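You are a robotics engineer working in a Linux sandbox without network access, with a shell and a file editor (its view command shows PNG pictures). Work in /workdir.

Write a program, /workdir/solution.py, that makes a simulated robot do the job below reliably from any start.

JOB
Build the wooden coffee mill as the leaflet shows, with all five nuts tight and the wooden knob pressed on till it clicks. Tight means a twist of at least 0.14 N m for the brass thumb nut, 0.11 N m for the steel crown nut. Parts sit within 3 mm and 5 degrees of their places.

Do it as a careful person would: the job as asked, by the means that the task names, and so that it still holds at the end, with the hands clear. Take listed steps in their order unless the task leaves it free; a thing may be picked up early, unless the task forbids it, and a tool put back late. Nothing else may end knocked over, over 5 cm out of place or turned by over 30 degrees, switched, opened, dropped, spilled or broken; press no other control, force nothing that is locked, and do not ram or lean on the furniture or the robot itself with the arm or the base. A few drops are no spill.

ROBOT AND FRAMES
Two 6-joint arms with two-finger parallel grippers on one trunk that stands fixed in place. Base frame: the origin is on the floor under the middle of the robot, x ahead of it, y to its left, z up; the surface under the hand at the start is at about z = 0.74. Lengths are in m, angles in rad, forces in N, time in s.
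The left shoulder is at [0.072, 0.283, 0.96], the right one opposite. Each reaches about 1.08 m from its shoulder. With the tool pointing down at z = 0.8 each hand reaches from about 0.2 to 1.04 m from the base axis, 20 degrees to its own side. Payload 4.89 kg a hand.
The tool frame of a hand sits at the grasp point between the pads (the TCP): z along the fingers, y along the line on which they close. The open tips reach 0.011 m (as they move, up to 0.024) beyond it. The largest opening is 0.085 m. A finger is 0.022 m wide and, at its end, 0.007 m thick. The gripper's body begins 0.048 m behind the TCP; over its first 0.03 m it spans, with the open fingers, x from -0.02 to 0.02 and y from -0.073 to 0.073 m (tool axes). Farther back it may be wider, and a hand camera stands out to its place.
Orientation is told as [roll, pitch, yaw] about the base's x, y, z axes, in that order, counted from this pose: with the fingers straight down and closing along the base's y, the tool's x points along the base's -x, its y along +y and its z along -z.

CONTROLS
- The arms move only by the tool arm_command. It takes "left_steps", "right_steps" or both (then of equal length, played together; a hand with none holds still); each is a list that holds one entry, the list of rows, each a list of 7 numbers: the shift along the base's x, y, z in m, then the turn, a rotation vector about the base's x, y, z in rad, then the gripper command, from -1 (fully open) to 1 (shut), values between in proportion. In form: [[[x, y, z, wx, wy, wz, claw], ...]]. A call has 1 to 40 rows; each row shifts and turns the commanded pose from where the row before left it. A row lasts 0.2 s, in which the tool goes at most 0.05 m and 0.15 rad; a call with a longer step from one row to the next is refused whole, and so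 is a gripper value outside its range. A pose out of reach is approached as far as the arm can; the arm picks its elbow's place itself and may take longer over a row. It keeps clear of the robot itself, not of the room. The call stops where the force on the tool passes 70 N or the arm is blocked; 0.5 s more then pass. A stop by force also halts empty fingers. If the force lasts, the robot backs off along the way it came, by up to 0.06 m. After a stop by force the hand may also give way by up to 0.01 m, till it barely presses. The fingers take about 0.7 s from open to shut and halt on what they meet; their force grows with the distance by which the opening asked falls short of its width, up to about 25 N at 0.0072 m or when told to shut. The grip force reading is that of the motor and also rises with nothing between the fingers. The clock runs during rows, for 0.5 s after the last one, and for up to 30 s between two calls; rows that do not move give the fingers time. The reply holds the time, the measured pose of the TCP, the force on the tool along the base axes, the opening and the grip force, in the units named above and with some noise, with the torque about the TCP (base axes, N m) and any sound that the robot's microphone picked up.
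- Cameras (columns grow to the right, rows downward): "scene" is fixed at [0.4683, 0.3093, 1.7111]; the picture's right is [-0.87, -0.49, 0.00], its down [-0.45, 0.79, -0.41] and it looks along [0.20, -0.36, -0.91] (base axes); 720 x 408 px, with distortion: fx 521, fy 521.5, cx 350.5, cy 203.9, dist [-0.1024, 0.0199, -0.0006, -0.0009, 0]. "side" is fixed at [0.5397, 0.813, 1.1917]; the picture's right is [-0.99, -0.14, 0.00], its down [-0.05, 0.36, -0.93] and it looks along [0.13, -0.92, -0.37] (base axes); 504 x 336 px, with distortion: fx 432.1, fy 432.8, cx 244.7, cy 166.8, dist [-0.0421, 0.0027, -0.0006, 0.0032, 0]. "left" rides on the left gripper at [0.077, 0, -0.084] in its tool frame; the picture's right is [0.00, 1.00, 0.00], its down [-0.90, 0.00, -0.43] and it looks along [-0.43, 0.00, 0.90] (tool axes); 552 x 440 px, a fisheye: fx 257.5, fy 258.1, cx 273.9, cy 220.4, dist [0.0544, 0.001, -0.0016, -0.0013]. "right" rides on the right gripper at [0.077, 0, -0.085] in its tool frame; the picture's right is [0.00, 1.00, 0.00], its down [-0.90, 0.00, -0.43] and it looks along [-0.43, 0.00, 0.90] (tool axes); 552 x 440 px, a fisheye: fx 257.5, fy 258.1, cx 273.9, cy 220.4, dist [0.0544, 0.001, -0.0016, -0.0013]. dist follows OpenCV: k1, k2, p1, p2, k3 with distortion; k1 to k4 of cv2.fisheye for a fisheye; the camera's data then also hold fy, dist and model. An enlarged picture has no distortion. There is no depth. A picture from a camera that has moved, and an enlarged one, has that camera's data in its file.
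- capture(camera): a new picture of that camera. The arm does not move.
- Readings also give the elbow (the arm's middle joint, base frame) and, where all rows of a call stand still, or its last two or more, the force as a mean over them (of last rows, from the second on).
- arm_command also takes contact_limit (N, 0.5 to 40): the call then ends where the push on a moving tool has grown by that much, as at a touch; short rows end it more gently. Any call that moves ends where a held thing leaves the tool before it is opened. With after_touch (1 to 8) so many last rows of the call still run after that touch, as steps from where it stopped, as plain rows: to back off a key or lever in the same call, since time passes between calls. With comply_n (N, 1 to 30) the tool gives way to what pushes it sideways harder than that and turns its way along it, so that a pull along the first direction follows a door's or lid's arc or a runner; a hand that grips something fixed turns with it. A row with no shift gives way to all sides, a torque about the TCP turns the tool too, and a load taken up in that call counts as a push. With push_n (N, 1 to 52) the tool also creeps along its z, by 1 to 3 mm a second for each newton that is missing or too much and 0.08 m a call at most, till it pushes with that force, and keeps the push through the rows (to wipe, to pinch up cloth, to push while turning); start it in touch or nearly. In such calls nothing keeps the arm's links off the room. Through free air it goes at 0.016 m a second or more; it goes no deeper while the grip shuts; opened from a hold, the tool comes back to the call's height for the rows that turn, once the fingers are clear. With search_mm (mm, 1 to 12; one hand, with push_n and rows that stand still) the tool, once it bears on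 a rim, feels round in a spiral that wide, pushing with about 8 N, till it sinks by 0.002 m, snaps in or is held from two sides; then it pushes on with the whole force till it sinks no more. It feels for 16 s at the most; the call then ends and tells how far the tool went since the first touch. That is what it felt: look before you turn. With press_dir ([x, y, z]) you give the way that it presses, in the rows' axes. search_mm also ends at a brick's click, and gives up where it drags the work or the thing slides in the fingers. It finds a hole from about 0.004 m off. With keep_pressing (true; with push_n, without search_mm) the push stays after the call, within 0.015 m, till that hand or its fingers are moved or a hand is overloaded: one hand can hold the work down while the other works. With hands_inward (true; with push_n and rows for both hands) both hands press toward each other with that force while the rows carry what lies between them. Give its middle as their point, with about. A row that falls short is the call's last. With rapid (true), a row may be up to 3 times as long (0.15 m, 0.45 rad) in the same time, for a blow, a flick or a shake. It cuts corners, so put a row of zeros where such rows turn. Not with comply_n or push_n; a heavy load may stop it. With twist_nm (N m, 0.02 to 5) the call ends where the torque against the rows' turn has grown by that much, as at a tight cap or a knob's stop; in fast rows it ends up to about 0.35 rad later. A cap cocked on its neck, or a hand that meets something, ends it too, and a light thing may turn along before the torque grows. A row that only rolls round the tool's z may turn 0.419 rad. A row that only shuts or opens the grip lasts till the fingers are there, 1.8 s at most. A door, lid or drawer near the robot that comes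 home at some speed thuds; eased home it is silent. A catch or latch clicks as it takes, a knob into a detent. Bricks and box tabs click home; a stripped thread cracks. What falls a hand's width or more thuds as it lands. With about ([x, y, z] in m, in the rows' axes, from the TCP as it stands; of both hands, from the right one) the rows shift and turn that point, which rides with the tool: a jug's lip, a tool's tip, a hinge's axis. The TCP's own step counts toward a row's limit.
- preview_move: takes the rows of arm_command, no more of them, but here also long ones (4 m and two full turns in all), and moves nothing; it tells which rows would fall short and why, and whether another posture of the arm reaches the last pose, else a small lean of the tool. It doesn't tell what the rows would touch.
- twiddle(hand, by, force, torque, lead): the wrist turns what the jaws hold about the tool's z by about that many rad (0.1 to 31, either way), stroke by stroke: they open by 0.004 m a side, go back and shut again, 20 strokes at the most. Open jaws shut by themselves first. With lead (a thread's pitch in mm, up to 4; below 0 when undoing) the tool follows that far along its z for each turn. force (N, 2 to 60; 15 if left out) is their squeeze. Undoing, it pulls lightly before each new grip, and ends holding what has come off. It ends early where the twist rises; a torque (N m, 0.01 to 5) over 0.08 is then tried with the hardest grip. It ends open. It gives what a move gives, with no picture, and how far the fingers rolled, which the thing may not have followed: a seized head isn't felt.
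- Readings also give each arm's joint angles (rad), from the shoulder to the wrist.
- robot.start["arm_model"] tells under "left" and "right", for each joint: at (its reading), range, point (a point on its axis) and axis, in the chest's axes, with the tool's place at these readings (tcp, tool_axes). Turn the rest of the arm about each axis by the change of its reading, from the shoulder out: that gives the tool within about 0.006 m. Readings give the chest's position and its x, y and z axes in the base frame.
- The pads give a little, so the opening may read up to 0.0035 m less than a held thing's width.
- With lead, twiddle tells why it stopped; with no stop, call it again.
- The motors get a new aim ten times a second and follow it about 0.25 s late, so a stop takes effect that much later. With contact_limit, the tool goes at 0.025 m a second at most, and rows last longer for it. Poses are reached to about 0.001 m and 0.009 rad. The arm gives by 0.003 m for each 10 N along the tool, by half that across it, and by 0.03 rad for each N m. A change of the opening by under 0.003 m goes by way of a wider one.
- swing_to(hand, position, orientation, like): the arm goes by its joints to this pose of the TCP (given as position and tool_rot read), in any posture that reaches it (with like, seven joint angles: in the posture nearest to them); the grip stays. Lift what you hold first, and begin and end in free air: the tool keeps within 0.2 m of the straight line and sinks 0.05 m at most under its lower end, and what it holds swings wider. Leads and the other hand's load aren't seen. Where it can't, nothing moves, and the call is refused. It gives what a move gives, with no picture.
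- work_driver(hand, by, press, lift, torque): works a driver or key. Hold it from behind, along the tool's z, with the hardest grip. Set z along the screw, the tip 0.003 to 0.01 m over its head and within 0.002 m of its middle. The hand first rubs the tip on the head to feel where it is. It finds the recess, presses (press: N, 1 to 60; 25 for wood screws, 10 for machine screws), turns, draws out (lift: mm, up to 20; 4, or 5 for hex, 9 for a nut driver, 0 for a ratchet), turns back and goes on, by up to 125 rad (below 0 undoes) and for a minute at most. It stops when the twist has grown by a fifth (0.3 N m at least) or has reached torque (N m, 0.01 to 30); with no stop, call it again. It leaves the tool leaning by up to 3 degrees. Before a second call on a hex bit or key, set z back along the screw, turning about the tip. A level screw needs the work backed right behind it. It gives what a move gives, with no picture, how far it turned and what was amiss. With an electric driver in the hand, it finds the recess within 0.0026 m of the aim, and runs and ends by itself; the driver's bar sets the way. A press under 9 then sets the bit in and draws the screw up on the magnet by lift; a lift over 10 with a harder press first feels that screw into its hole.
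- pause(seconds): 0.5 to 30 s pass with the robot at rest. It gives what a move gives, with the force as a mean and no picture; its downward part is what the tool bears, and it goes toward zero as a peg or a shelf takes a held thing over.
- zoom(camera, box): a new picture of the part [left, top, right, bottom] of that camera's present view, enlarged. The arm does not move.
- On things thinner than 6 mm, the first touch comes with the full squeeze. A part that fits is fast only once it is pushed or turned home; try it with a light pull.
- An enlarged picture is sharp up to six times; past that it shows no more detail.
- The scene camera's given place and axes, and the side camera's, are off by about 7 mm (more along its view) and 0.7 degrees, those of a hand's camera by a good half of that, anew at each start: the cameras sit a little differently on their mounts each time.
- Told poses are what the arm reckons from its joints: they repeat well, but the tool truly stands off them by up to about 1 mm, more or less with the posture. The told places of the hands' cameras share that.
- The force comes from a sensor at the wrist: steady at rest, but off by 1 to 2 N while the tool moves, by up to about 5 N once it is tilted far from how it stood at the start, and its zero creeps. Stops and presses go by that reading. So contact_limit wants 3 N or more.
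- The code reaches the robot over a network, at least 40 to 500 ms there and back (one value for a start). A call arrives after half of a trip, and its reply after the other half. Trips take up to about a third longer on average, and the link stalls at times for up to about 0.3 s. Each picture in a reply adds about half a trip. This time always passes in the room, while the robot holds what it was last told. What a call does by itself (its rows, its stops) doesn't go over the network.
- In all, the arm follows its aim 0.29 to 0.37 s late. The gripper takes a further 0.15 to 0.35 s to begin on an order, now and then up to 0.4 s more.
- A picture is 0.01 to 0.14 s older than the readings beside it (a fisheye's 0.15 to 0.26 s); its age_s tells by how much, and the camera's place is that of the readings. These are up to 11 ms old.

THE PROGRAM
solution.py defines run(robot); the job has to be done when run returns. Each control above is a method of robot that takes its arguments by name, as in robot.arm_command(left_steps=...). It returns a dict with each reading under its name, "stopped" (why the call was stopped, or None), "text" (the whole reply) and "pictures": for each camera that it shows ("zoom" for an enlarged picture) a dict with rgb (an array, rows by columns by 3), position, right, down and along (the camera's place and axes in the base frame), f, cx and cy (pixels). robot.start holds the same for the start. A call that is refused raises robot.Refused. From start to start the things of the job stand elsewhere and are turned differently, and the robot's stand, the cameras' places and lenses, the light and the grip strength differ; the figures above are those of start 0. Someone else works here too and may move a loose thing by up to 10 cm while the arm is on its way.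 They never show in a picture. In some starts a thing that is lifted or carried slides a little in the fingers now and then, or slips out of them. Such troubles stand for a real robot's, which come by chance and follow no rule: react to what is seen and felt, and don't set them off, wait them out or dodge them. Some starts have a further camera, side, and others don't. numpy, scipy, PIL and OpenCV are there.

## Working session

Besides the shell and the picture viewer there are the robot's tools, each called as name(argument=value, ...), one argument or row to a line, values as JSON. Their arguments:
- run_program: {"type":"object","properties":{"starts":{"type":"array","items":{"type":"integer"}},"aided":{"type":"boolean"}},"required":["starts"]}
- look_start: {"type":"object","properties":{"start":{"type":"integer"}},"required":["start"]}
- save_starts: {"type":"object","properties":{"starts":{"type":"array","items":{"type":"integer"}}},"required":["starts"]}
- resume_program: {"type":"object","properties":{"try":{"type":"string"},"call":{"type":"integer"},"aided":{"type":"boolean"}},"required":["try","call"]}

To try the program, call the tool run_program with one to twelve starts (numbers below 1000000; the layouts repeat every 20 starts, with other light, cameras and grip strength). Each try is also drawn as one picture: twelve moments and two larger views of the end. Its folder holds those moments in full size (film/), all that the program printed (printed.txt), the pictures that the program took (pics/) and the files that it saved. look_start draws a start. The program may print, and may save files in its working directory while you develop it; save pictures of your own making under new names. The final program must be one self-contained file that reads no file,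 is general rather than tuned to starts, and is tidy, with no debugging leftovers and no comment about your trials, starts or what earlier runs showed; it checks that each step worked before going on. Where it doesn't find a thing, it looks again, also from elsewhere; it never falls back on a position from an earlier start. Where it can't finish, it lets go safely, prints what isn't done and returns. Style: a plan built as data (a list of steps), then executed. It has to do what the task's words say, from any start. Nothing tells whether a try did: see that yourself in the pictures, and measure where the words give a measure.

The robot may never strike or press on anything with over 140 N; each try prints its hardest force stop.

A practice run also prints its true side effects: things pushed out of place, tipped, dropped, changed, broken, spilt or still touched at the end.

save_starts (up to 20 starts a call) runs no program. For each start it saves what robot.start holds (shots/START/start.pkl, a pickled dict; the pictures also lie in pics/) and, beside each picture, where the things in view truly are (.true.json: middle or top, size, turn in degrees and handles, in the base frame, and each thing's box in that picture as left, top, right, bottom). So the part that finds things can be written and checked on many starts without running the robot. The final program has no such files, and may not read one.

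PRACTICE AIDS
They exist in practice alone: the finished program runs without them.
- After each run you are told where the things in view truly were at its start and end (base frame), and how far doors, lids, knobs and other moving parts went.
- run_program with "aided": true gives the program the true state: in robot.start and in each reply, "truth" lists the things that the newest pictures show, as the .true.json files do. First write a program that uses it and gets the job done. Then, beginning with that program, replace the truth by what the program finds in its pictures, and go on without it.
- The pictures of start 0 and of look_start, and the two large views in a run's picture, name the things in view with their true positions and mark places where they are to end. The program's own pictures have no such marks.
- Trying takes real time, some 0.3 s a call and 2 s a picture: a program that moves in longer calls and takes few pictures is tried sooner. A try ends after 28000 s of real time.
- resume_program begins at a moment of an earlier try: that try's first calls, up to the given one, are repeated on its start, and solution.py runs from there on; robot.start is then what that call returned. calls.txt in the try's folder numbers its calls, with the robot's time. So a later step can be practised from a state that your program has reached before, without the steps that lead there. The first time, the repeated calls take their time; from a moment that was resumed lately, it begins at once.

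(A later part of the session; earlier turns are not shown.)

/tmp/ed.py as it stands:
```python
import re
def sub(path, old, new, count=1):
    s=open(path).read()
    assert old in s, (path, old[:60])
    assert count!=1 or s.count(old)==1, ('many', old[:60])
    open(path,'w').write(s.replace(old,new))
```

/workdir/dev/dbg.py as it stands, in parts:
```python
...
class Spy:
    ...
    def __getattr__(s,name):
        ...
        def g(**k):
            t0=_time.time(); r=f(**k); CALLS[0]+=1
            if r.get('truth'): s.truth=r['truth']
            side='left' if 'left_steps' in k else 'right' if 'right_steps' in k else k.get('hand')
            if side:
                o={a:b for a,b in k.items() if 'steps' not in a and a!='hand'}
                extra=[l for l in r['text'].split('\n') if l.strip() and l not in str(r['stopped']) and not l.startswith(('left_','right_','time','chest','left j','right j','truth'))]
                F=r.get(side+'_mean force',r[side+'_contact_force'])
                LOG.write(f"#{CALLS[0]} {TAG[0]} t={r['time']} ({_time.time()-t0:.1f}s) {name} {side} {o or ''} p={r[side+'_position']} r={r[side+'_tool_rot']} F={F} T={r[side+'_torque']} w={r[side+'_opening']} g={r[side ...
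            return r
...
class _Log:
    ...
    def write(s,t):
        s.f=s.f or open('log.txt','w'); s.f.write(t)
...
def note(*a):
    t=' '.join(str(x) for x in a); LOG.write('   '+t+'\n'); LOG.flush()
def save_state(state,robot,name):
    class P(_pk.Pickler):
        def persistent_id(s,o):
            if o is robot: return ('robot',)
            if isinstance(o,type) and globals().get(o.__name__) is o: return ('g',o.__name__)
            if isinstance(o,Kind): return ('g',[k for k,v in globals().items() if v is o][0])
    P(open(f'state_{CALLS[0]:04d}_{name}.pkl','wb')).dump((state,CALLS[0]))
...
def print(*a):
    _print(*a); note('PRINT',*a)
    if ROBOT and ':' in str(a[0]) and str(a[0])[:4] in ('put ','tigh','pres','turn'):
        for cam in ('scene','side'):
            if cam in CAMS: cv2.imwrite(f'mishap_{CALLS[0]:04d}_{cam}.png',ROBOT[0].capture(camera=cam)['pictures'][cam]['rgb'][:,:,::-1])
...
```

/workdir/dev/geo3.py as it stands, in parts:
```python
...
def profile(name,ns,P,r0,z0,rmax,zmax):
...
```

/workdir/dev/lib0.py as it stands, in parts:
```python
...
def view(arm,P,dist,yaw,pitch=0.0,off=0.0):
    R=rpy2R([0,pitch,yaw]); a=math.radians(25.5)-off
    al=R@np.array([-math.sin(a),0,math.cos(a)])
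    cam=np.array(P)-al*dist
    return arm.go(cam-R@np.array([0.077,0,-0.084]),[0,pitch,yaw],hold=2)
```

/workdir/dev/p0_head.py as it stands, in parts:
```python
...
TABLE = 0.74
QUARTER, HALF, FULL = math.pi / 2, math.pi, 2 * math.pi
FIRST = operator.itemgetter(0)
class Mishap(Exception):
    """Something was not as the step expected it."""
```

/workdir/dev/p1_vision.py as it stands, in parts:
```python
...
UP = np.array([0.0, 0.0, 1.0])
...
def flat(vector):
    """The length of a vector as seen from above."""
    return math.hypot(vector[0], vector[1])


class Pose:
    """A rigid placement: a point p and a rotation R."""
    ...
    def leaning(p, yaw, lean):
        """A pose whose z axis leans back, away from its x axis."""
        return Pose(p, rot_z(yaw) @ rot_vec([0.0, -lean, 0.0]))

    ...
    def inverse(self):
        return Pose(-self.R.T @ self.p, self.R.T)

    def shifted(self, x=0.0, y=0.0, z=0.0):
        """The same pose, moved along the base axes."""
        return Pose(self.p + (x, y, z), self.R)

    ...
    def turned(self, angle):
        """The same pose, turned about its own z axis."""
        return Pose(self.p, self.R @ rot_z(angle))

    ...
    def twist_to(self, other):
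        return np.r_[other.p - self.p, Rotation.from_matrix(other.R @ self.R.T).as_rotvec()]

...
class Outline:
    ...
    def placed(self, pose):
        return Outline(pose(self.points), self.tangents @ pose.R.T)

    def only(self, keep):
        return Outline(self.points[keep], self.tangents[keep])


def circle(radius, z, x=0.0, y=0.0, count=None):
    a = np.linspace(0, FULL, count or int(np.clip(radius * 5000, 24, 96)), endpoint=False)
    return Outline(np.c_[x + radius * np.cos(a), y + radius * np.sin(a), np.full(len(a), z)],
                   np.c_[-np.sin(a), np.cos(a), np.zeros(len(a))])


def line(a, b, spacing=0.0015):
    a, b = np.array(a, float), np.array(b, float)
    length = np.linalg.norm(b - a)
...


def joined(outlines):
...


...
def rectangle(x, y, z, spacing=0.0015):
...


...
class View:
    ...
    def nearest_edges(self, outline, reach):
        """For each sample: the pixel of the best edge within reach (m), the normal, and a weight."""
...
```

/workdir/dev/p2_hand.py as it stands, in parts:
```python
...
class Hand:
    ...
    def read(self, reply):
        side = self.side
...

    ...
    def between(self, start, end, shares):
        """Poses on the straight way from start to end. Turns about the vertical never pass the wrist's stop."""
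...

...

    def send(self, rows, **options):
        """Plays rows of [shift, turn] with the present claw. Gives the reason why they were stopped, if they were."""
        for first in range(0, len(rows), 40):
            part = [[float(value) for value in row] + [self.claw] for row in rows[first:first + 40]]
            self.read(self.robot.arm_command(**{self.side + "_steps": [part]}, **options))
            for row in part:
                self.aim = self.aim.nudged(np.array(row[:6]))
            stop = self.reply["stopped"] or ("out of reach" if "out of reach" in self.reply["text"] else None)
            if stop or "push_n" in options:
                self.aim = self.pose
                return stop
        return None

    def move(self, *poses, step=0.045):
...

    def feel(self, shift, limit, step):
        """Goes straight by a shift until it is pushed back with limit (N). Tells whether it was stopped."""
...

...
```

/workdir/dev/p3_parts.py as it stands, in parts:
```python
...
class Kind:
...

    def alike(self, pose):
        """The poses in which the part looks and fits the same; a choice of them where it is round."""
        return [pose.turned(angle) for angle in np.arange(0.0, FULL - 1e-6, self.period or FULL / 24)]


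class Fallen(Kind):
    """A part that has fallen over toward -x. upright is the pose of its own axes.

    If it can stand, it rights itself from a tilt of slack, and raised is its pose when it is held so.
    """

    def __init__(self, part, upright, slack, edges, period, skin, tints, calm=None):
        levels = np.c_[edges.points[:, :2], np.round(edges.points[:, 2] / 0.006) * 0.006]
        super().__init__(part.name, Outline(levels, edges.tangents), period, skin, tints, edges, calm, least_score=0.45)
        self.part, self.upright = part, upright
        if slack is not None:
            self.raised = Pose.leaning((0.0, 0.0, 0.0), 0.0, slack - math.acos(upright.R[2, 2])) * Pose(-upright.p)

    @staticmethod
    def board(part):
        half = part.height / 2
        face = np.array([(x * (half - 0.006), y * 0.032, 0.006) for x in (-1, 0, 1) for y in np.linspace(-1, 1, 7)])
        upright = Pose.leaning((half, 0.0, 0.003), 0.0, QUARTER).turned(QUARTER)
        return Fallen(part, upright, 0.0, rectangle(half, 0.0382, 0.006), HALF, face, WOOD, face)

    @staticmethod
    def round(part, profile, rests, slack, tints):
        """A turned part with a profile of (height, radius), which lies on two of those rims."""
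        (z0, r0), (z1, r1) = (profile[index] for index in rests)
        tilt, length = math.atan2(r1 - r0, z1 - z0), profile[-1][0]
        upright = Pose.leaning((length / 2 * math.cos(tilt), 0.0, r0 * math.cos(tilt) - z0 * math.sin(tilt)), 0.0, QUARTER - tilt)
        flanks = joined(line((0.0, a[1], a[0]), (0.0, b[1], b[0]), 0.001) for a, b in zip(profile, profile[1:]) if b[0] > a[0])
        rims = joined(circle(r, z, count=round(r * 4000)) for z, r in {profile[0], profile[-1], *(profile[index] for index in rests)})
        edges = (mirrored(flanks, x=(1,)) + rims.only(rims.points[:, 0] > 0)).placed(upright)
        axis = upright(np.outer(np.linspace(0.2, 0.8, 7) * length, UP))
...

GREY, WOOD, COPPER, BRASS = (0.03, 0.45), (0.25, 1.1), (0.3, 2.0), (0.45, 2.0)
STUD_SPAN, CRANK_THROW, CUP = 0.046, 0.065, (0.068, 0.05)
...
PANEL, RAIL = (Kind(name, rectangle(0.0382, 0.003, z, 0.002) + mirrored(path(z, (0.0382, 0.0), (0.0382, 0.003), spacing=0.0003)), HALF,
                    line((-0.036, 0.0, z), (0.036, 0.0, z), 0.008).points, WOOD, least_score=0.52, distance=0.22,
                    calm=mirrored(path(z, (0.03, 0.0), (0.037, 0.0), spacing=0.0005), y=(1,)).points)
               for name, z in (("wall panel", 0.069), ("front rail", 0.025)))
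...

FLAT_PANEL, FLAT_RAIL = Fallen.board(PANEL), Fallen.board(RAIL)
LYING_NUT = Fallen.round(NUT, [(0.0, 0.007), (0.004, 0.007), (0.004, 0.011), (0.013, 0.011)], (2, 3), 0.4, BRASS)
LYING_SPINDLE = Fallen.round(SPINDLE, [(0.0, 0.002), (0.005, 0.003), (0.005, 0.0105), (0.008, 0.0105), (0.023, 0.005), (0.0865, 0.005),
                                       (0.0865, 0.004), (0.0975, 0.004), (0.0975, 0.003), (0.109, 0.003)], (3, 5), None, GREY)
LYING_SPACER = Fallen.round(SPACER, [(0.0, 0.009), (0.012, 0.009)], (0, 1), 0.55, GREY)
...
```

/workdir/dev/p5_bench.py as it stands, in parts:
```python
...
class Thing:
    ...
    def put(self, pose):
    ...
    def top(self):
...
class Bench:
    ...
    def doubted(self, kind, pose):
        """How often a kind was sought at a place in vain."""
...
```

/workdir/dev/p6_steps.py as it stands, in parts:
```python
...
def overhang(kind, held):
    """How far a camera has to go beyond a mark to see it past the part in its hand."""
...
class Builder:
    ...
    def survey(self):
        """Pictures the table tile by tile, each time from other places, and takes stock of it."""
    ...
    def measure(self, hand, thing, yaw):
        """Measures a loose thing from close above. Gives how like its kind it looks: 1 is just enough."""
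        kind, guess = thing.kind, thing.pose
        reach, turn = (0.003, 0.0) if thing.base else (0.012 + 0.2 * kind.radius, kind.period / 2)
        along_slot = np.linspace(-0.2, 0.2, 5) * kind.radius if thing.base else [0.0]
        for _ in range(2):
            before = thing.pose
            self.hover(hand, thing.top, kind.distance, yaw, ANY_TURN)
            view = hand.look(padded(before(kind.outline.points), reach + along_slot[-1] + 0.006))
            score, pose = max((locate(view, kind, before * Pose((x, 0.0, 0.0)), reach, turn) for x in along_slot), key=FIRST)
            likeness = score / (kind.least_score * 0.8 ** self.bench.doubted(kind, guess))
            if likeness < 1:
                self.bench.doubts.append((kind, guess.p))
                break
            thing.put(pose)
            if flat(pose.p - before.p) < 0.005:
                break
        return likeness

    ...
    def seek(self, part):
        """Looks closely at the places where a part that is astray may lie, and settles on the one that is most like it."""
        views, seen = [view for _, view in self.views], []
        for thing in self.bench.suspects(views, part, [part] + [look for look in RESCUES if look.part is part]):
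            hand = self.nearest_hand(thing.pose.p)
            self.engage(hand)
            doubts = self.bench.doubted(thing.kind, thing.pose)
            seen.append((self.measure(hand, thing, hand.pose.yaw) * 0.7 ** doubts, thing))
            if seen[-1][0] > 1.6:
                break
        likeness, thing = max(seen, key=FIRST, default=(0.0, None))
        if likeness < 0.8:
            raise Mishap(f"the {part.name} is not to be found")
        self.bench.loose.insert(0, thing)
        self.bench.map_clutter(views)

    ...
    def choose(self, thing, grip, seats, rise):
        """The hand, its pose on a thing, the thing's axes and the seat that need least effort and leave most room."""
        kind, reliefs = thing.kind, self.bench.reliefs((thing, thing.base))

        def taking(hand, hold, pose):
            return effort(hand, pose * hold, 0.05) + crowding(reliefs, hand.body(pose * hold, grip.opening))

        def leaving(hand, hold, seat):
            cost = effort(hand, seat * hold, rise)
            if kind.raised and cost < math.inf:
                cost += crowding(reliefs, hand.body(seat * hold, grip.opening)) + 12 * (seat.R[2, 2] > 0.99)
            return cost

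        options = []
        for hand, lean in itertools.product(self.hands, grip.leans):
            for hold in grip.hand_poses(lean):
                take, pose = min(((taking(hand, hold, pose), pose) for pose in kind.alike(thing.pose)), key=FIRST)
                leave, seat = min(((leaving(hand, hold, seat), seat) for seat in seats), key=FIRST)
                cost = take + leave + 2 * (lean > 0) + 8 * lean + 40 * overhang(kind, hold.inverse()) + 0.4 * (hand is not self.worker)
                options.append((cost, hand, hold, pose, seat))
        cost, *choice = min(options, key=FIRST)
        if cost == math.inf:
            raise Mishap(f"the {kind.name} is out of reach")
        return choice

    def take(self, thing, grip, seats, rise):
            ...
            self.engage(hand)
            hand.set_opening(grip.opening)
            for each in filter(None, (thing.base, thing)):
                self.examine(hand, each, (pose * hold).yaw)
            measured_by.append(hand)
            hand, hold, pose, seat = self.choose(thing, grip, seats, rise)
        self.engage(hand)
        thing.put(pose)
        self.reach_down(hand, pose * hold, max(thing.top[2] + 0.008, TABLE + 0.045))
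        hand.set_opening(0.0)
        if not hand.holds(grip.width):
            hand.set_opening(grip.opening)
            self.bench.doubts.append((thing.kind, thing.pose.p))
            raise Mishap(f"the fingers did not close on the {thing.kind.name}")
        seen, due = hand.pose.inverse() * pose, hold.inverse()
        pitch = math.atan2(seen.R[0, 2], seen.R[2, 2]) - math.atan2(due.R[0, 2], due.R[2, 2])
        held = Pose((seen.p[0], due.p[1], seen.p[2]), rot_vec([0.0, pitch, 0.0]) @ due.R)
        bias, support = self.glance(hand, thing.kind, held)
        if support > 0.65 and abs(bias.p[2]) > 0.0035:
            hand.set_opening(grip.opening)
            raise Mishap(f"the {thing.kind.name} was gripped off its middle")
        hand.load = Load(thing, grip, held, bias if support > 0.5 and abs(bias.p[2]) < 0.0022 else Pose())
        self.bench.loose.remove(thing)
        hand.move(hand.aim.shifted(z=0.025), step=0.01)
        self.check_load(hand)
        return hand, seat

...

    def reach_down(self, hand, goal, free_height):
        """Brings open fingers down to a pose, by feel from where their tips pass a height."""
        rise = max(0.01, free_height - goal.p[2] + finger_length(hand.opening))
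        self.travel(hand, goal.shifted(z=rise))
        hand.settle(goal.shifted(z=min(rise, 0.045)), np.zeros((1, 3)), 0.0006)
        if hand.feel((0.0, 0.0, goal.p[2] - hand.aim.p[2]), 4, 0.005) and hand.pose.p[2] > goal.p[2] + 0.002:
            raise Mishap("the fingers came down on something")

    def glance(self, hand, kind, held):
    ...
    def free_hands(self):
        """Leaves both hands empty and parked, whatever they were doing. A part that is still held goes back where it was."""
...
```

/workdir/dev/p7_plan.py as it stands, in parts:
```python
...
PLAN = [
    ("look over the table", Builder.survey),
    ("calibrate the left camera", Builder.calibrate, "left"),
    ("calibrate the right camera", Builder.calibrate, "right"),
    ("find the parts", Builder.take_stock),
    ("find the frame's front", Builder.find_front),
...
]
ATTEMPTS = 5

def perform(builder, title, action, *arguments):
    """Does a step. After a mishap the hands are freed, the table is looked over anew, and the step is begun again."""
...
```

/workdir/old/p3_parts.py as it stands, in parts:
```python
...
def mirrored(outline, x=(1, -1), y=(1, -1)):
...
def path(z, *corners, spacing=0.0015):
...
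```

```bash
cd /workdir; cat > /tmp/e4.py <<'EOF'
exec(open('/tmp/ed.py').read())
P2,P3,P5,P6='dev/p2_hand.py','dev/p3_parts.py','dev/p5_bench.py','dev/p6_steps.py'
sub(P3,'''

class Fallen(Kind):''','''
    def right_way_round(self, view, pose):
        return pose


class Fallen(Kind):''')
a=open(P3).read()
i,j=a.index("    @staticmethod\n    def board(part):"),a.index("GREY, WOOD, COPPER")
a=a[:i]+'''    def alike(self, pose):
        return [pose]


class FlatBoard(Fallen):
    """A board on its face. Its lower edge is bevelled."""

    def __init__(self, part):
        half = part.height / 2
        face = np.array([(x * (half - 0.006), y * 0.032, 0.006) for x in (-1, 0, 1) for y in np.linspace(-1, 1, 7)])
        upright = Pose.leaning((half, 0.0, 0.003), 0.0, QUARTER).turned(QUARTER)
        super().__init__(part, upright, 0.0, rectangle(half, 0.0382, 0.006), HALF, face, WOOD, face)
        self.bevel = mirrored(path(0.006, (half - 0.0016, 0.0), (half - 0.0016, 0.035), spacing=0.004)
                              + line((half - 0.0016, 0.0382, 0.0055), (half, 0.0367, 0.005), 0.0002), x=(1,))

    def right_way_round(self, view, pose):
        return max((pose, pose.turned(HALF)), key=lambda way: view.nearest_edges(self.bevel.placed(way), 0.0004)[2].mean())


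class Rolled(Fallen):
    """A turned part with a profile of (height, radius), which lies on two of those rims."""

    def __init__(self, part, profile, rests, slack, tints):
        (z0, r0), (z1, r1) = (profile[index] for index in rests)
        tilt, length = math.atan2(r1 - r0, z1 - z0), profile[-1][0]
        upright = Pose.leaning((length / 2 * math.cos(tilt), 0.0, r0 * math.cos(tilt) - z0 * math.sin(tilt)), 0.0, QUARTER - tilt)
        flanks = joined(line((0.0, a[1], a[0]), (0.0, b[1], b[0]), 0.001) for a, b in zip(profile, profile[1:]) if b[0] > a[0])
        rims = joined(circle(r, z, count=round(r * 4000)) for z, r in {profile[0], profile[-1], (z0, r0), (z1, r1)})
        edges = (mirrored(flanks, x=(1,)) + rims.only(rims.points[:, 0] > 0)).placed(upright)
        axis = upright(np.outer(np.linspace(0.2, 0.8, 7) * length, UP))
        super().__init__(part, upright, slack, edges, FULL, np.c_[axis[:, :2], np.full(7, axis[:, 2].mean())], tints)


'''+a[j:]
a=a.replace("Fallen.board(","FlatBoard(").replace("Fallen.round(","Rolled(")
a=a.replace("""(0.0865, 0.005),
                                       (0.0865, 0.004)""","""(0.0865, 0.005),
                                 (0.0865, 0.004)""")
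open(P3,'w').write(a)
sub(P6,"            thing.put(pose)\n            if flat(","            thing.put(kind.right_way_round(view, pose))\n            if flat(")
sub(P6,'''            doubts = self.bench.doubted(thing.kind, thing.pose)
            seen.append((self.measure(hand, thing, hand.pose.yaw) * 0.7 ** doubts, thing))
            if seen[-1][0] > 1.6:
''','''            trust = 0.7 ** self.bench.doubted(thing.kind, thing.pose) * (0.8 if thing.base else 1.0)
            seen.append((trust * self.measure(hand, thing, hand.pose.yaw), thing))
            if seen[-1][0] > 1.45:
''')
sub(P6,'''                leave, seat = min(((leaving(hand, hold, seat), seat) for seat in seats), key=FIRST)
                cost = take + leave + 2 * (lean > 0) + 8 * lean + 40 * overhang(kind, hold.inverse()) + 0.4 * (hand is not self.worker)
                options.append((cost, hand, hold, pose, seat))
        cost, *choice = min(options, key=FIRST)
        if cost == math.inf:
            raise Mishap(f"the {kind.name} is out of reach")
        return choice
''','''                cost = take + 2 * (lean > 0) + 8 * lean + 40 * overhang(kind, hold.inverse()) + 0.4 * (hand is not self.worker)
                options += [(cost + leaving(hand, hold, seat), hand, hold, pose, seat) for seat in seats]
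        for cost, hand, hold, pose, seat in sorted(options, key=FIRST)[:40]:
            if cost < math.inf and (kind.part is kind or hand.can_carry(pose * hold, seat * hold)):
                return hand, hold, pose, seat
        raise Mishap(f"the {kind.name} is out of reach")
''')
sub(P2,'''    def send(self, rows, **options):''','''    def can_carry(self, start, end):
        """Asks the robot whether the arm gets down to one pose and from there, in a high arc, to another."""
        way = [self.aim]
        for pose in (start.shifted(z=0.15), start, start.shifted(z=0.2), end.shifted(z=0.2), end):
            way += self.between(way[-1], pose, np.linspace(0.2, 1.0, 5))
        rows = [[*map(float, a.twist_to(b)), self.claw] for a, b in zip(way, way[1:])]
        return "fall short" not in self.robot.preview_move(**{self.side + "_steps": [rows]})["text"]

    def send(self, rows, **options):''')
sub(P6,'''        self.reach_down(hand, pose * hold, max(thing.top[2] + 0.008, TABLE + 0.045))
''','''        fallen = thing.kind.part is not thing.kind
        self.reach_down(hand, pose * hold, max(thing.top[2] + 0.008, TABLE + 0.045), 0.025 if fallen else 0.002)
''')
sub(P6,"        if support > 0.65 and abs(bias.p[2]) > 0.0035:\n","        if support > 0.65 and abs(bias.p[2]) > 0.0035 and not fallen:\n")
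sub(P6,'''    def reach_down(self, hand, goal, free_height):
        """Brings open fingers down to a pose, by feel from where their tips pass a height."""''','''    def reach_down(self, hand, goal, free_height, leeway=0.002):
        """Brings open fingers down to a pose, by feel from where their tips pass a height. They may stop short by the leeway."""''')
sub(P6,'''        if hand.feel((0.0, 0.0, goal.p[2] - hand.aim.p[2]), 4, 0.005) and hand.pose.p[2] > goal.p[2] + 0.002:
            raise Mishap("the fingers came down on something")
''','''        if hand.feel((0.0, 0.0, goal.p[2] - hand.aim.p[2]), 4, 0.005):
            if hand.pose.p[2] > goal.p[2] + leeway:
                raise Mishap("the fingers came down on something")
            hand.move(hand.aim.shifted(z=0.001))
''')
sub('dev/p7_plan.py',"ATTEMPTS = 5","ATTEMPTS = 7")
sub('dev/dbg.py',"            if side:\n","            if name=='preview_move': note('preview',r['text'][:150])\n            elif side:\n")
EOF
python3 /tmp/e4.py; cat > dev/cfg.py <<'EOF'
def test(b):
    b.astray=b.wanted=None; b.bench.fixtures=b.bench.clutter
    for t in b.bench.things: t.origin=t.pose.p
    for index in (5,6,7,8,9,10,11,13,15,17,19,20,21):
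        step=PLAN[index]; part=step[2].kind; TAG[0]=f's{index}'; note('=====',index,step[0],_time.strftime('%H:%M:%S'))
        views=b.views; b.views=[]; save_state((b,index),b.robot,f's{index}'); b.views=views
        if index in (5,6,7,8,9,17,20):
            b.astray=part if index>5 else RAIL
            b.survey()
        if not perform(b,*step): print('FAILED',index); b.free_hands()
CFG=dict(attempts=3,last=5,after=test,state='/workdir/runs/026_start23/state_0327_dropped.pkl')
EOF
dev/build.sh dbg cfg; python3 dev/mock.py 3 | cut -c1-200
```

```text
1705 solution.py
3 t=1218 calls=463 pics=144 rrrrrrrrrrrrrrrrrrr [('r', 0.0, 8.1, np.float64(0.9), np.float64(0.1), 'drawer'), ('r', 0.12, 0.6, np.float64(0.7), np.float64(0.0), 'wall panel'), ('r', 0.0, 3.1, np.float
```

resume_program(
  try="026_start23",
  call=327,
)

```text
start 23: the program ran to its end; ended at 3766 s after 1467 calls; force stops 1, the hardest at 70 N; side effects: bm left is still touched; picture: runs/029_start23/film.png
truly, at the start (base frame, m): mill frame middle [0.57, -0.083, 0.794], turned -90.0 degrees; grounds drawer middle [0.512, 0.101, 0.761], turned 71.0 degrees; mill wall panel middle [0.676, 0.12, 0.781], turned -105.0 degrees; mill wall panel middle [0.711, 0.11, 0.781], turned -105.0 degrees; mill wall panel middle [0.745, 0.101, 0.781], turned -105.0 degrees; mill front rail middle [0.641, 0.129, 0.759], turned -105.0 degrees; mill top plate middle [0.707, -0.085, 0.745], turned -92.0 degrees; steel ring burr middle [0.617, -0.264, 0.752], turned -75.0 degrees; burr spindle middle [0.724, 0.036, 0.806], turned -105.0 degrees; copper bean hopper middle [0.646, -0.398, 0.76], turned 7.0 degrees; steel spacer middle [0.722, -0.387, 0.746], turned -29.0 degrees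; notched grind wheel middle [0.382, -0.183, 0.744], turned 55.0 degrees; black lock ring middle [0.433, -0.321, 0.744], turned -39.0 degrees; mill crank arm middle [0.535, -0.235, 0.753], turned -103.0 degrees; brass thumb nut middle [0.383, 0.005, 0.746], turned 69.0 degrees; brass thumb nut middle [0.484, -0.42, 0.746], turned 69.0 degrees
truly, at the end (base frame, m): mill frame middle [0.57, -0.083, 0.794], turned -89.0 degrees; grounds drawer middle [0.558, -0.083, 0.775], turned -90.0 degrees; mill wall panel middle [0.459, -0.46, 1.066], turned 90.0 degrees; mill wall panel middle [0.598, 0.049, 0.752], turned -159.0 degrees; mill wall panel middle [0.886, 0.162, 0.743], turned -100.0 degrees; mill front rail middle [0.571, 0.167, 0.753], turned -107.0 degrees; mill top plate middle [0.732, -0.096, 0.745], turned -86.0 degrees; steel ring burr middle [0.613, -0.248, 0.752], turned -72.0 degrees; burr spindle middle [0.786, 0.123, 0.747], turned 160.0 degrees; copper bean hopper middle [0.406, -0.256, 0.76], turned 6.0 degrees; steel spacer middle [0.784, -0.258, 0.746], turned -64.0 degrees; notched grind wheel middle [0.346, -0.113, 0.744], turned 62.0 degrees; black lock ring middle [0.358, -0.084, 0.744], turned -34.0 degrees; mill crank arm middle [0.539, -0.222, 0.753], turned -175.0 degrees; brass thumb nut middle [0.398, 0.016, 0.746], turned 69.0 degrees; brass thumb nut middle [0.468, -0.141, 0.75], turned 105.0 degrees
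put the right wall in: the wall panel is out of reach
put the right wall in: the wall panel is out of reach
put the right wall in: the wall panel is out of reach
FAILED 6
put the back wall in: the wall panel is out of reach
put the back wall in: the wall panel is out of reach
put the back wall in: the wall panel is out of reach
FAILED 7
put the left wall in: the wall panel is out of reach
put the left wall in: the wall panel is out of reach
put the left wall in: the wall panel is out of reach
FAILED 8
put the front rail in: the front rail is not where it was seen
put the front rail in: the fingers came down on something
put the front rail in: the front rail is out of reach
FAILED 9
put the top plate on: the fingers came down on something
put the top plate on: the fingers came down on something
put the top plate on: the fingers came down on something
FAILED 10
put thumb nut 1 on its stud: the fingers came down on something
put thumb nut 1 on its stud: the fingers came down on something
put thumb nut 1 on its stud: the fingers came down on something
FAILED 11
put thumb nut 3 on its stud: the thumb nut is out of reach
put thumb nut 3 on its stud: the fingers came down on something
put thumb nut 3 on its stud: the fingers did not close on the thumb nut
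FAILED 13
put thumb nut 2 on its stud: the thumb nut is not to be found
put thumb nut 2 on its stud: the fingers did not close on the thumb nut
put thumb nut 2 on its stud: the thumb nut is not to be found
FAILED 15
put thumb nut 4 on its stud: the thumb nut is not to be found
put thumb nut 4 on its stud: the thumb nut is not to be found
put thumb nut 4 on its stud: the thumb nut is not to be found
FAILED 17
put the ring burr in: the fingers came down on something
put the ring burr in: the fingers came down on something
put the ring burr in: the fingers came down on something
FAILED 19
put the spindle in: the fingers did not close on the spindle
put the spindle in: the spindle is out of reach
put the spindle in: the right hand was stopped: stopped in row 14 (right hand): the force on the tool passed its limit at 70 N (the readings are from after the stop); the commanded pose is now the measured one
FAILED 20
put the hopper on: the fingers came down on something
put the hopper on: the fingers came down on something
put the hopper on: the fingers came down on something
FAILED 21
drawer:r0.3
real 4378 s, calls 1794, sim 3717.4 02:22:04
```

```bash
cd /workdir; grep -v '^#\|  err' runs/029*/log.txt | grep -v 'cand \(rack\|top\|drawer\|hopper\|ring\|crank\|grind\|thumb\|spacer\|lock\|crown\|knob\)' | cut -c1-200 | awk '/===== 6/,/===== 7/' | uniq -c | head -70
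```

```text
      1    ===== 6 put the right wall in 01:10:54
      1    cand mill 0.49(0.570,-0.083,0) 0.21(0.573,-0.169,3) 0.19(0.481,-0.028,43)
      1    cand wall panel 0.44(0.299,0.265,57) 0.38(0.628,0.271,91) 0.37(0.676,0.398,98)
      1    cand wall panel* 0.68(0.296,0.146,166) 0.60(0.886,0.163,171) 0.59(0.598,0.050,110)
      1    locate wall panel* v389 score 0.73 at [0.2971 0.1464] yaw 165.1 moved [ 0.6 -0.1] -0.8
      6    preview left hand would fall short: row 7, 8, 9, 10, 11, 12 (row 7: the arm would meet the robot's body; short by 0.021 m and 0.0 rad; another posture of the 
      1    preview right hand would fall short: row 5, 6, 7, 8, 9, 10, 11, 12, 13, 14, 15, 16, 17, 18, 19, 20, 21, 22, 23, 24, 25 (row 5: the arm would meet the other ar
      5    preview left hand would fall short: row 7, 8, 9, 10, 11, 12 (row 7: the arm would meet the robot's body; short by 0.021 m and 0.0 rad; another posture of the 
      2    preview right hand would fall short: row 5, 6, 7, 8, 9, 10, 11, 12, 13, 14, 15, 16, 17, 18, 19, 20, 21, 22, 23, 24, 25 (row 5: the arm would meet the other ar
      2    preview left hand would fall short: row 7, 8, 9, 10, 11, 12 (row 7: the arm would meet the robot's body; short by 0.021 m and 0.0 rad; another posture of the 
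      1    preview right hand would fall short: row 5, 6, 7, 8, 9, 10, 11, 12, 13, 14, 15, 16, 17, 18, 19, 20, 21, 22, 23, 24, 25 (row 5: the arm would meet the other ar
      1    preview left hand would fall short: row 7, 8, 9, 10, 11, 12 (row 7: the arm would meet the robot's body; short by 0.021 m and 0.0 rad; another posture of the 
      4    preview right hand would fall short: row 5, 6, 7, 8, 9, 10, 11, 12, 13, 14, 15, 16, 17, 18, 19, 20, 21, 22, 23, 24, 25 (row 5: the arm would meet the other ar
      1    preview left hand would fall short: row 7, 8, 9, 10, 11, 12 (row 7: the arm would meet the robot's body; short by 0.021 m and 0.0 rad; another posture of the 
      1    preview right hand would fall short: row 5, 6, 7, 8, 9, 10, 11, 12, 13, 14, 15, 16, 17, 18, 19, 20, 21, 22, 23, 24, 25 (row 5: the arm would meet the other ar
      1    preview left hand would fall short: row 7, 8, 9, 10, 11, 12 (row 7: the arm would meet the robot's body; short by 0.021 m and 0.0 rad; another posture of the 
      5    preview right hand would fall short: row 5, 6, 7, 8, 9, 10, 11, 12, 13, 14, 15, 16, 17, 18, 19, 20, 21, 22, 23, 24, 25 (row 5: the arm would meet the other ar
      1    preview right hand would fall short: row 5, 6, 7, 8, 9, 10, 11, 12, 13, 14, 15, 16, 17, 18, 19, 20, 21, 22, 23, 24 (row 5: the arm would meet the other arm; s
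      5    preview left hand would fall short: row 7, 8, 9, 10, 11, 12 (row 7: the arm would meet the robot's body; short by 0.021 m and 0.0 rad; another posture of the 
      1    preview right hand would fall short: row 5, 6, 7, 8, 9, 10, 11, 12, 13, 14, 15, 16, 17, 18, 19, 20, 21, 22, 23, 24 (row 5: the arm would meet the other arm; s
      1    preview left hand would fall short: row 7, 8, 9, 10, 11, 12 (row 7: the arm would meet the robot's body; short by 0.021 m and 0.0 rad; another posture of the 
      1    preview right hand would fall short: row 5, 6, 7, 8, 9, 10, 11, 12, 13, 14, 15, 16, 17, 18, 19, 20, 21, 22, 23, 24, 25 (row 5: the arm would meet the other ar
      1    preview left hand would fall short: row 7, 8, 9, 10, 11, 12 (row 7: the arm would meet the robot's body; short by 0.021 m and 0.0 rad; another posture of the 
      1    PRINT put the right wall in: the wall panel is out of reach
      1    cand mill 0.48(0.569,-0.082,0) 0.21(0.569,0.009,0) 0.15(0.667,-0.088,83)
      1    cand wall panel 0.39(0.541,0.238,91) 0.39(0.541,0.381,91) 0.38(0.767,0.238,91)
      1    cand wall panel* 0.68(0.296,0.146,166) 0.52(0.600,0.055,112) 0.35(0.524,0.238,0)
      1    locate wall panel* v454 score 0.74 at [0.2973 0.1467] yaw 165.1 moved [0.8 0.2] -0.8
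      1    preview left hand would fall short: row 7, 8, 9, 10, 11, 12 (row 7: the arm would meet the robot's body; short by 0.021 m and 0.0 rad; another posture of the 
      7    preview right hand would fall short: row 5, 6, 7, 8, 9, 10, 11, 12, 13, 14, 15, 16, 17, 18, 19, 20, 21, 22, 23, 24, 25 (row 5: the arm would meet the other ar
      1    preview right hand would fall short: row 5, 6, 7, 8, 9, 10, 11, 12, 13, 14, 15, 16, 17, 18, 19, 20, 21, 22, 23 (row 5: the arm would meet the other arm; short
      1    preview right hand would fall short: row 5, 6, 7, 8, 9, 10, 11, 12, 13, 14, 15, 16, 17, 18, 19, 20, 21 (row 5: the arm would meet the other arm; short by 0.08
      1    preview right hand would fall short: row 5, 6, 7, 8, 9, 10, 11, 12, 13, 14, 15, 16, 17, 18, 19, 20, 21, 22, 23, 24, 25 (row 5: the arm would meet the other ar
      3    preview left hand would fall short: row 7, 8, 9, 10, 11, 12 (row 7: the arm would meet the robot's body; short by 0.021 m and 0.0 rad; another posture of the 
      1    preview right hand would fall short: row 5, 6, 7, 8, 9, 10, 11, 12, 13, 14, 15, 16, 17, 18, 19, 20, 21, 22, 23, 24, 25 (row 5: the arm would meet the other ar
      2    preview left hand would fall short: row 7, 8, 9, 10, 11, 12 (row 7: the arm would meet the robot's body; short by 0.021 m and 0.0 rad; another posture of the 
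      2    preview right hand would fall short: row 5, 6, 7, 8, 9, 10, 11, 12, 13, 14, 15, 16, 17, 18, 19, 20, 21, 22, 23 (row 5: the arm would meet the other arm; short
      1    preview left hand would fall short: row 7, 8, 9, 10, 11, 12 (row 7: the arm would meet the robot's body; short by 0.021 m and 0.0 rad; another posture of the 
      3    preview right hand would fall short: row 5, 6, 7, 8, 9, 10, 11, 12, 13, 14, 15, 16, 17, 18, 19, 20, 21, 22, 23, 24, 25 (row 5: the arm would meet the other ar
      1    preview left hand would fall short: row 7, 8, 9, 10, 11, 12 (row 7: the arm would meet the robot's body; short by 0.021 m and 0.0 rad; another posture of the 
      1    preview right hand would fall short: row 5, 6, 7, 8, 9, 10, 11, 12, 13, 14, 15, 16, 17, 18, 19, 20, 21, 22 (row 5: the arm would meet the other arm; short by 
      1    preview right hand would fall short: row 5, 6, 7, 8, 9, 10, 11, 12, 13, 14, 15, 16, 17, 18, 19, 20, 21, 22, 23, 24 (row 5: the arm would meet the other arm; s
      1    preview right hand would fall short: row 5, 6, 7, 8, 9, 10, 11, 12, 13, 14, 15, 16, 17, 18, 19, 20, 21, 22, 23, 24, 25 (row 5: the arm would meet the other ar
      1    preview right hand would fall short: row 5, 6, 7, 8, 9, 10, 11, 12, 13, 14, 15, 16, 17, 18, 19, 20, 21, 22, 23, 24 (row 5: the arm would meet the other arm; s
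      1    preview right hand would fall short: row 5, 6, 7, 8, 9, 10, 11, 12, 13, 14, 15, 16, 17, 18, 19, 20 (row 5: the arm would meet the other arm; short by 0.084 m 
      1    preview right hand would fall short: row 5, 6, 7, 8, 9, 10, 11, 12, 13, 14, 15, 16, 17, 18, 19, 20, 21, 22, 23, 24, 25 (row 5: the arm would meet the other ar
      1    preview right hand would fall short: row 5, 6, 7, 8, 9, 10, 11, 12, 13, 14, 15, 16, 17, 18, 19, 20, 21, 22, 23, 24 (row 5: the arm would meet the other arm; s
      2    preview right hand would fall short: row 5, 6, 7, 8, 9, 10, 11, 12, 13, 14, 15, 16, 17, 18, 19, 20, 21, 22, 23, 24, 25 (row 5: the arm would meet the other ar
      1    preview right hand would fall short: row 5, 6, 7, 8, 9, 10, 11, 12, 13, 14, 15, 16, 17, 18, 19, 20, 21, 22 (row 5: the arm would meet the other arm; short by 
      4    preview right hand would fall short: row 5, 6, 7, 8, 9, 10, 11, 12, 13, 14, 15, 16, 17, 18, 19, 20, 21, 22, 23, 24, 25 (row 5: the arm would meet the other ar
      1    preview right hand would fall short: row 5, 6, 7, 8, 9, 10, 11, 12, 13, 14, 15, 16, 17, 18, 19, 20, 21, 22, 23, 24 (row 5: the arm would meet the other arm; s
      1    preview left hand would fall short: row 7, 8, 9, 10, 11, 12 (row 7: the arm would meet the robot's body; short by 0.021 m and 0.0 rad; another posture of the 
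      1    PRINT put the right wall in: the wall panel is out of reach
      1    cand mill 0.44(0.569,-0.083,0) 0.20(0.561,-0.126,89) 0.19(0.567,-0.179,87)
      1    cand wall panel 0.40(0.628,0.269,91) 0.39(0.601,0.020,30) 0.39(0.299,0.265,57)
      1    cand wall panel* 0.66(0.295,0.148,166) 0.62(0.886,0.161,171) 0.59(0.598,0.050,110)
      1    locate wall panel* v519 score 0.73 at [0.2975 0.1465] yaw 165.1 moved [ 2.5 -1.5] -0.8
      6    preview left hand would fall short: row 7, 8, 9, 10, 11, 12 (row 7: the arm would meet the robot's body; short by 0.021 m and 0.0 rad; another posture of the 
      1    preview right hand would fall short: row 5, 6, 7, 8, 9, 10, 11, 12, 13, 14, 15, 16, 17, 18, 19, 20, 21, 22, 23, 24, 25 (row 5: the arm would meet the other ar
      5    preview left hand would fall short: row 7, 8, 9, 10, 11, 12 (row 7: the arm would meet the robot's body; short by 0.021 m and 0.0 rad; another posture of the 
      2    preview right hand would fall short: row 5, 6, 7, 8, 9, 10, 11, 12, 13, 14, 15, 16, 17, 18, 19, 20, 21, 22, 23, 24, 25 (row 5: the arm would meet the other ar
      2    preview left hand would fall short: row 7, 8, 9, 10, 11, 12 (row 7: the arm would meet the robot's body; short by 0.021 m and 0.0 rad; another posture of the 
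      1    preview right hand would fall short: row 5, 6, 7, 8, 9, 10, 11, 12, 13, 14, 15, 16, 17, 18, 19, 20, 21, 22, 23, 24, 25 (row 5: the arm would meet the other ar
      1    preview left hand would fall short: row 7, 8, 9, 10, 11, 12 (row 7: the arm would meet the robot's body; short by 0.021 m and 0.0 rad; another posture of the 
      4    preview right hand would fall short: row 5, 6, 7, 8, 9, 10, 11, 12, 13, 14, 15, 16, 17, 18, 19, 20, 21, 22, 23, 24, 25 (row 5: the arm would meet the other ar
      1    preview left hand would fall short: row 7, 8, 9, 10, 11, 12 (row 7: the arm would meet the robot's body; short by 0.021 m and 0.0 rad; another posture of the 
      4    preview right hand would fall short: row 5, 6, 7, 8, 9, 10, 11, 12, 13, 14, 15, 16, 17, 18, 19, 20, 21, 22, 23, 24, 25 (row 5: the arm would meet the other ar
      1    preview right hand would fall short: row 5, 6, 7, 8, 9, 10, 11, 12, 13, 14, 15, 16, 17, 18, 19, 20, 21 (row 5: the arm would meet the other arm; short by 0.08
      5    preview left hand would fall short: row 7, 8, 9, 10, 11, 12 (row 7: the arm would meet the robot's body; short by 0.021 m and 0.0 rad; another posture of the 
      1    preview right hand would fall short: row 5, 6, 7, 8, 9, 10, 11, 12, 13, 14, 15, 16, 17, 18, 19, 20, 21 (row 5: the arm would meet the other arm; short by 0.08
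```

```bash
cd /workdir; grep -v '^#\|  err\|preview\|cand ' runs/029*/log.txt | cut -c1-170 | awk '/===== 8/,/===== 10/' | head -50; n=$(grep -n 'choose wall panel\|choose front' runs/029*/log.txt | head -1 | cut -d: -f1); tail -n +$n runs/029*/log.txt | grep -v 'err\|preview\|cand ' | head -32 | cut -c1-230
```

```text
   ===== 8 put the left wall in 01:24:07
   locate wall panel* v779 score 0.68 at [0.2974 0.1467] yaw 165.0 moved [ 2.4 -1.3] -0.9
   PRINT put the left wall in: the wall panel is out of reach
   locate wall panel* v844 score 0.71 at [0.2973 0.1465] yaw 165.1 moved [-0.7  0. ] -0.9
   PRINT put the left wall in: the wall panel is out of reach
   locate wall panel* v909 score 0.71 at [0.297  0.1467] yaw 165.1 moved [ 2.  -1.3] -0.8
   PRINT put the left wall in: the wall panel is out of reach
   PRINT FAILED 8
   ===== 9 put the front rail in 01:30:24
   locate front rail* v974 score 0.51 at [0.2761 0.1521] yaw 165.1 moved [ 2.1 -0.4] -3.5
   locate front rail* v976 score 0.48 at [0.3185 0.1411] yaw 165.0 moved [-0.5  0.6] -0.3
   locate front rail* v978 score 0.48 at [0.6069 0.03  ] yaw 110.0 moved [-0.1 -1. ] -3.5
   locate front rail v980 score 0.45 at [0.6053 0.0326] yaw 3.3 moved [1.3 3.1] -23.6
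   locate front rail v982 score 0.54 at [0.6425 0.134 ] yaw -105.8 moved [-0.1 -1.5] 0.0
   locate front rail v982 score 0.54 at [0.6425 0.134 ] yaw -105.8 moved [0.9 2.2] 0.0
   locate front rail v982 score 0.47 at [0.6411 0.1289] yaw -105.8 moved [0.5 0.7] 0.0
   locate front rail v982 score 0.61 at [0.6398 0.1242] yaw -105.8 moved [ 0.3 -0.3] 0.0
   locate front rail v982 score 0.59 at [0.6398 0.1242] yaw -105.8 moved [1.3 3.4] 0.0
   choose front rail* right lean 0.50 crowd 8.5 rolls 2.08 -1.24 seat [ 0.316 -0.011  0.752] [ 0.44 -0.76  0.48]
   locate front rail* v989 score 0.52 at [0.2769 0.1526] yaw 165.2 moved [0.7 0.5] 0.0
   choose front rail* right lean 0.50 crowd 8.5 rolls 2.08 -0.13 seat [ 0.315 -0.015  0.752] [0.76 0.44 0.48]
   track v994 0.67 [-0.  -0.2 -0.6]
   choose front rail right lean 0.00 crowd 0.0 rolls 1.37 1.18 seat [ 0.525 -0.083  0.798] [0. 0. 1.]
   locate front rail v1005 score 0.06 at [ 0.3326 -0.0315] yaw 142.2 moved [ 14.6 -17.5] 22.2
   PRINT put the front rail in: the front rail is not where it was seen
   locate front rail v1030 score 0.67 at [0.5713 0.1657] yaw 73.3 moved [ 0.3 -0.3] -0.8
   locate front rail* v1032 score 0.20 at [0.4141 0.242 ] yaw -0.1 moved [ 6.6 -6.5] -0.1
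   locate front rail* v1034 score 0.20 at [0.4295 0.242 ] yaw -0.1 moved [-2. -5.] -0.1
   locate front rail* v1036 score 0.22 at [0.5568 0.2539] yaw -0.0 moved [-20.2   5.4] -0.0
   locate front rail v1038 score 0.56 at [0.6433 0.134 ] yaw -105.8 moved [ 0.7 -3.1] 0.0
   locate front rail v1038 score 0.57 at [0.6427 0.1341] yaw -105.8 moved [1.1 0.8] 0.0
   locate front rail v1038 score 0.49 at [0.6413 0.1293] yaw -105.8 moved [ 0.8 -0.4] 0.0
   locate front rail v1038 score 0.63 at [0.6399 0.1244] yaw -105.8 moved [ 0.5 -1.6] 0.0
   locate front rail v1038 score 0.64 at [0.6399 0.1243] yaw -105.8 moved [1.4 2. ] 0.0
   locate front rail v1040 score 0.60 at [0.6428 0.1338] yaw -105.8 moved [0.9 2.1] 0.0
   locate front rail v1040 score 0.46 at [0.6427 0.1309] yaw -105.8 moved [1.7 3. ] 0.0
   locate front rail v1040 score 0.60 at [0.6406 0.1238] yaw -105.8 moved [ 0.8 -0.5] 0.0
   locate front rail v1040 score 0.59 at [0.6406 0.1238] yaw -105.8 moved [1.8 3.2] 0.0
   locate front rail v1040 score 0.41 at [0.6396 0.1198] yaw -105.8 moved [1.8 3. ] 0.0
   choose front rail right lean 0.20 crowd 0.5 rolls 0.64 1.27 seat [ 0.524 -0.084  0.798] [-0.   -0.2   0.98]
   locate front rail v1043 score 0.76 at [0.5718 0.1661] yaw 73.2 moved [0.5 0.4] -0.0
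   choose front rail right lean 0.20 crowd 0.5 rolls 0.64 1.27 seat [ 0.524 -0.084  0.798] [-0.   -0.2   0.98]
   PRINT put the front rail in: the fingers came down on something
   locate front rail* v1071 score 0.48 at [0.6069 0.0297] yaw 110.0 moved [-0.1 -1.3] -3.4
   locate front rail v1073 score 0.45 at [0.5973 0.0532] yaw 6.1 moved [  8.3 -19.8] -20.8
   locate front rail v1076 score 0.18 at [ 0.8779 -0.0625] yaw 94.6 moved [ 2.4 16. ] 3.7
   locate front rail v1079 score 0.35 at [0.5226 0.2427] yaw 90.0 moved [-15.4   3.2] -0.9
   locate front rail v1081 score 0.55 at [0.6432 0.1337] yaw -105.8 moved [-0.9 -1.8] 0.0
   locate front rail v1081 score 0.54 at [0.6432 0.1337] yaw -105.8 moved [0.2 1.8] 0.0
   locate front rail v1081 score 0.46 at [0.6417 0.1284] yaw -105.8 moved [-0.3  0.3] 0.0
   choose front rail* right lean 0.50 crowd 8.5 rolls 2.08 -1.24 seat [ 0.316 -0.011  0.752] [ 0.44 -0.76  0.48]
#986 s9 t=1693.4 (4.0s) arm_command left  p=[0.4509, 0.4599, 1.0799] r=[0.001, 0.002, 0.0] F=[1.4, -0.3, 0.4] T=[0.05, 0.18, -0.02] w=0.068 g=0.1  
#987 s9 t=1695.2 (1.4s) arm_command right  p=[0.4496, -0.46, 1.0796] r=[0.002, 0.002, 0.004] F=[0.1, 0.17, 0.47] T=[-0.02, -0.03, -0.01] w=0.0848 g=0.0  
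#988 s9 t=1703.4 (6.1s) arm_command right  p=[0.2045, 0.1321, 0.8187] r=[0.0, 0.007, -2.878] F=[0.0, -0.2, 0.4] T=[0.03, -0.03, 0.01] w=0.0848 g=0.0  
   locate front rail* v989 score 0.52 at [0.2769 0.1526] yaw 165.2 moved [0.7 0.5] 0.0
   choose front rail* right lean 0.50 crowd 8.5 rolls 2.08 -0.13 seat [ 0.315 -0.015  0.752] [0.76 0.44 0.48]
#991 s9 t=1710.4 (3.9s) arm_command right  p=[0.2854, 0.1501, 0.7959] r=[0.0, -0.496, 2.885] F=[-0.4, 0.5, 0.8] T=[-0.07, -0.11, 0.05] w=0.0848 g=0.1  
#992 s9 t=1713.2 (2.3s) arm_command right {'contact_limit': 4} p=[0.2855, 0.1502, 0.7581] r=[0.0, -0.496, 2.885] F=[-0.2, 0.1, 0.5] T=[-0.03, -0.06, 0.03] w=0.0848 g=0.1  
#993 s9 t=1715.8 (2.1s) arm_command right  p=[0.2856, 0.1503, 0.7583] r=[0.0, -0.494, 2.885] F=[-0.51, 0.21, 0.62] T=[-0.04, -0.08, 0.01] w=0.0767 g=28.1  
   track v994 0.67 [-0.  -0.2 -0.6]
#995 s9 t=1718.5 (2.3s) arm_command right  p=[0.2854, 0.1501, 0.7837] r=[0.0, -0.496, 2.885] F=[-0.6, 0.4, 0.1] T=[-0.06, -0.1, 0.02] w=0.0767 g=27.5  
#996 s9 t=1727.2 (8.9s) arm_command right  p=[0.3318, -0.0074, 0.806] r=[0.003, 1.082, 0.529] F=[-1.6, 0.2, 0.6] T=[0.1, -0.18, 0.2] w=0.0767 g=27.7  
#997 s9 t=1728.7 (1.7s) arm_command right  p=[0.3318, -0.0075, 0.7913] r=[0.003, 1.082, 0.529] F=[-1.9, 0.6, 0.3] T=[0.05, -0.18, 0.27] w=0.0767 g=27.5  
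#998 s9 t=1730.6 (1.7s) arm_command right  p=[0.3318, -0.0073, 0.7913] r=[0.005, 1.082, 0.529] F=[-1.9, 0.4, 0.0] T=[0.04, -0.13, 0.23] w=0.0767 g=27.3  
#999 s9 t=1732.5 (1.8s) arm_command right  p=[0.3316, -0.0063, 0.7912] r=[0.005, 1.082, 0.525] F=[-2.2, 0.6, 0.3] T=[0.06, -0.2, 0.26] w=0.0767 g=27.6  
#1000 s9 t=1737.0 (4.6s) arm_command right {'contact_limit': 4} p=[0.3316, -0.0063, 0.7621] r=[0.003, 1.082, 0.524] F=[-2.2, 0.4, 2.4] T=[0.06, -0.21, 0.25] w=0.0767 g=28.2 STOP stopped in row 18 (right hand): touch 
#1001 s9 t=1738.7 (1.5s) arm_command right  p=[0.3316, -0.0063, 0.7621] r=[0.003, 1.082, 0.524] F=[-1.92, 0.61, 0.9] T=[0.07, -0.17, 0.23] w=0.0853 g=0.1  
#1002 s9 t=1740.8 (1.4s) arm_command right  p=[0.3314, -0.0063, 0.7919] r=[0.003, 1.082, 0.524] F=[-1.7, 0.4, -0.2] T=[0.01, -0.07, 0.21] w=0.0853 g=0.1  
   choose front rail right lean 0.00 crowd 0.0 rolls 1.37 1.18 seat [ 0.525 -0.083  0.798] [0. 0. 1.]
#1003 s9 t=1743.2 (2.3s) arm_command right  p=[0.3315, -0.0063, 0.7919] r=[0.003, 1.082, 0.524] F=[-1.75, 0.46, 0.08] T=[0.04, -0.13, 0.22] w=0.0767 g=27.9  
#1004 s9 t=1748.9 (5.7s) arm_command right  p=[0.2803, 0.0483, 0.9061] r=[0.0, 0.0, 2.091] F=[0.3, 0.3, 0.8] T=[-0.03, 0.04, 0.0] w=0.0767 g=28.0  
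   locate front rail v1005 score 0.06 at [ 0.3326 -0.0315] yaw 142.2 moved [ 14.6 -17.5] 22.2
   PRINT put the front rail in: the front rail is not where it was seen
#1007 s9 t=1752.2 (2.4s) arm_command right  p=[0.2803, 0.0484, 0.9357] r=[0.0, 0.0, 2.091] F=[0.2, 0.2, 0.1] T=[-0.02, 0.01, -0.01] w=0.0767 g=27.1  
#1008 s9 t=1757.9 (5.6s) arm_command right  p=[0.449, -0.4604, 1.0794] r=[0.0, 0.002, -0.001] F=[-0.3, 0.3, -0.2] T=[-0.04, -0.05, 0.01] w=0.0767 g=27.4  
#1009 s9 t=1760.4 (2.9s) arm_command left  p=[0.4245, 0.349, 1.0911] r=[0.003, 0.002, 0.0] F=[0.2, -0.4, 0.5] T=[0.07, 0.04, -0.03] w=0.068 g=0.0  
#1011 s9 t=1763.7 (2.8s) arm_command left  p=[0.653, 0.3489, 1.0908] r=[0.003, 0.002, 0.0] F=[0.6, 0.0, 0.7] T=[-0.04, 0.08, -0.03] w=0.068 g=0.0  
#1013 s9 t=1766.8 (2.9s) arm_command left  p=[0.7703, 0.3494, 1.1118] r=[0.005, -0.248, 0.0] F=[0.1, -1.0, 0.0] T=[0.12, 0.01, 0.03] w=0.068 g=0.0  
#1015 s9 t=1771.1 (4.0s) arm_command left  p=[0.449, 0.4598, 1.0802] r=[0.0, 0.002, -0.003] F=[1.4, 0.2, 0.4] T=[-0.05, 0.19, -0.01] w=0.068 g=0.0  
#1016 s9 t=1775.4 (4.2s) arm_command right  p=[0.4207, 0.0498, 1.091] r=[0.002, 0.002, -0.001] F=[0.1, -0.1, 0.0] T=[0.02, 0.01, -0.02] w=0.0767 g=28.2  
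#1018 s9 t=1778.7 (3.4s) arm_command right  p=[0.6535, 0.0498, 1.0911] r=[0.0, 0.002, -0.001] F=[0.1, 0.2, 0.1] T=[-0.03, 0.01, -0.01] w=0.0767 g=27.8  
#1020 s9 t=1781.8 (2.5s) arm_command right  p=[0.7709, 0.0498, 1.1114] r=[0.002, -0.25, -0.002] F=[0.5, -0.3, -0.1] T=[0.05, 0.07, -0.01] w=0.0767 g=27.9  
```

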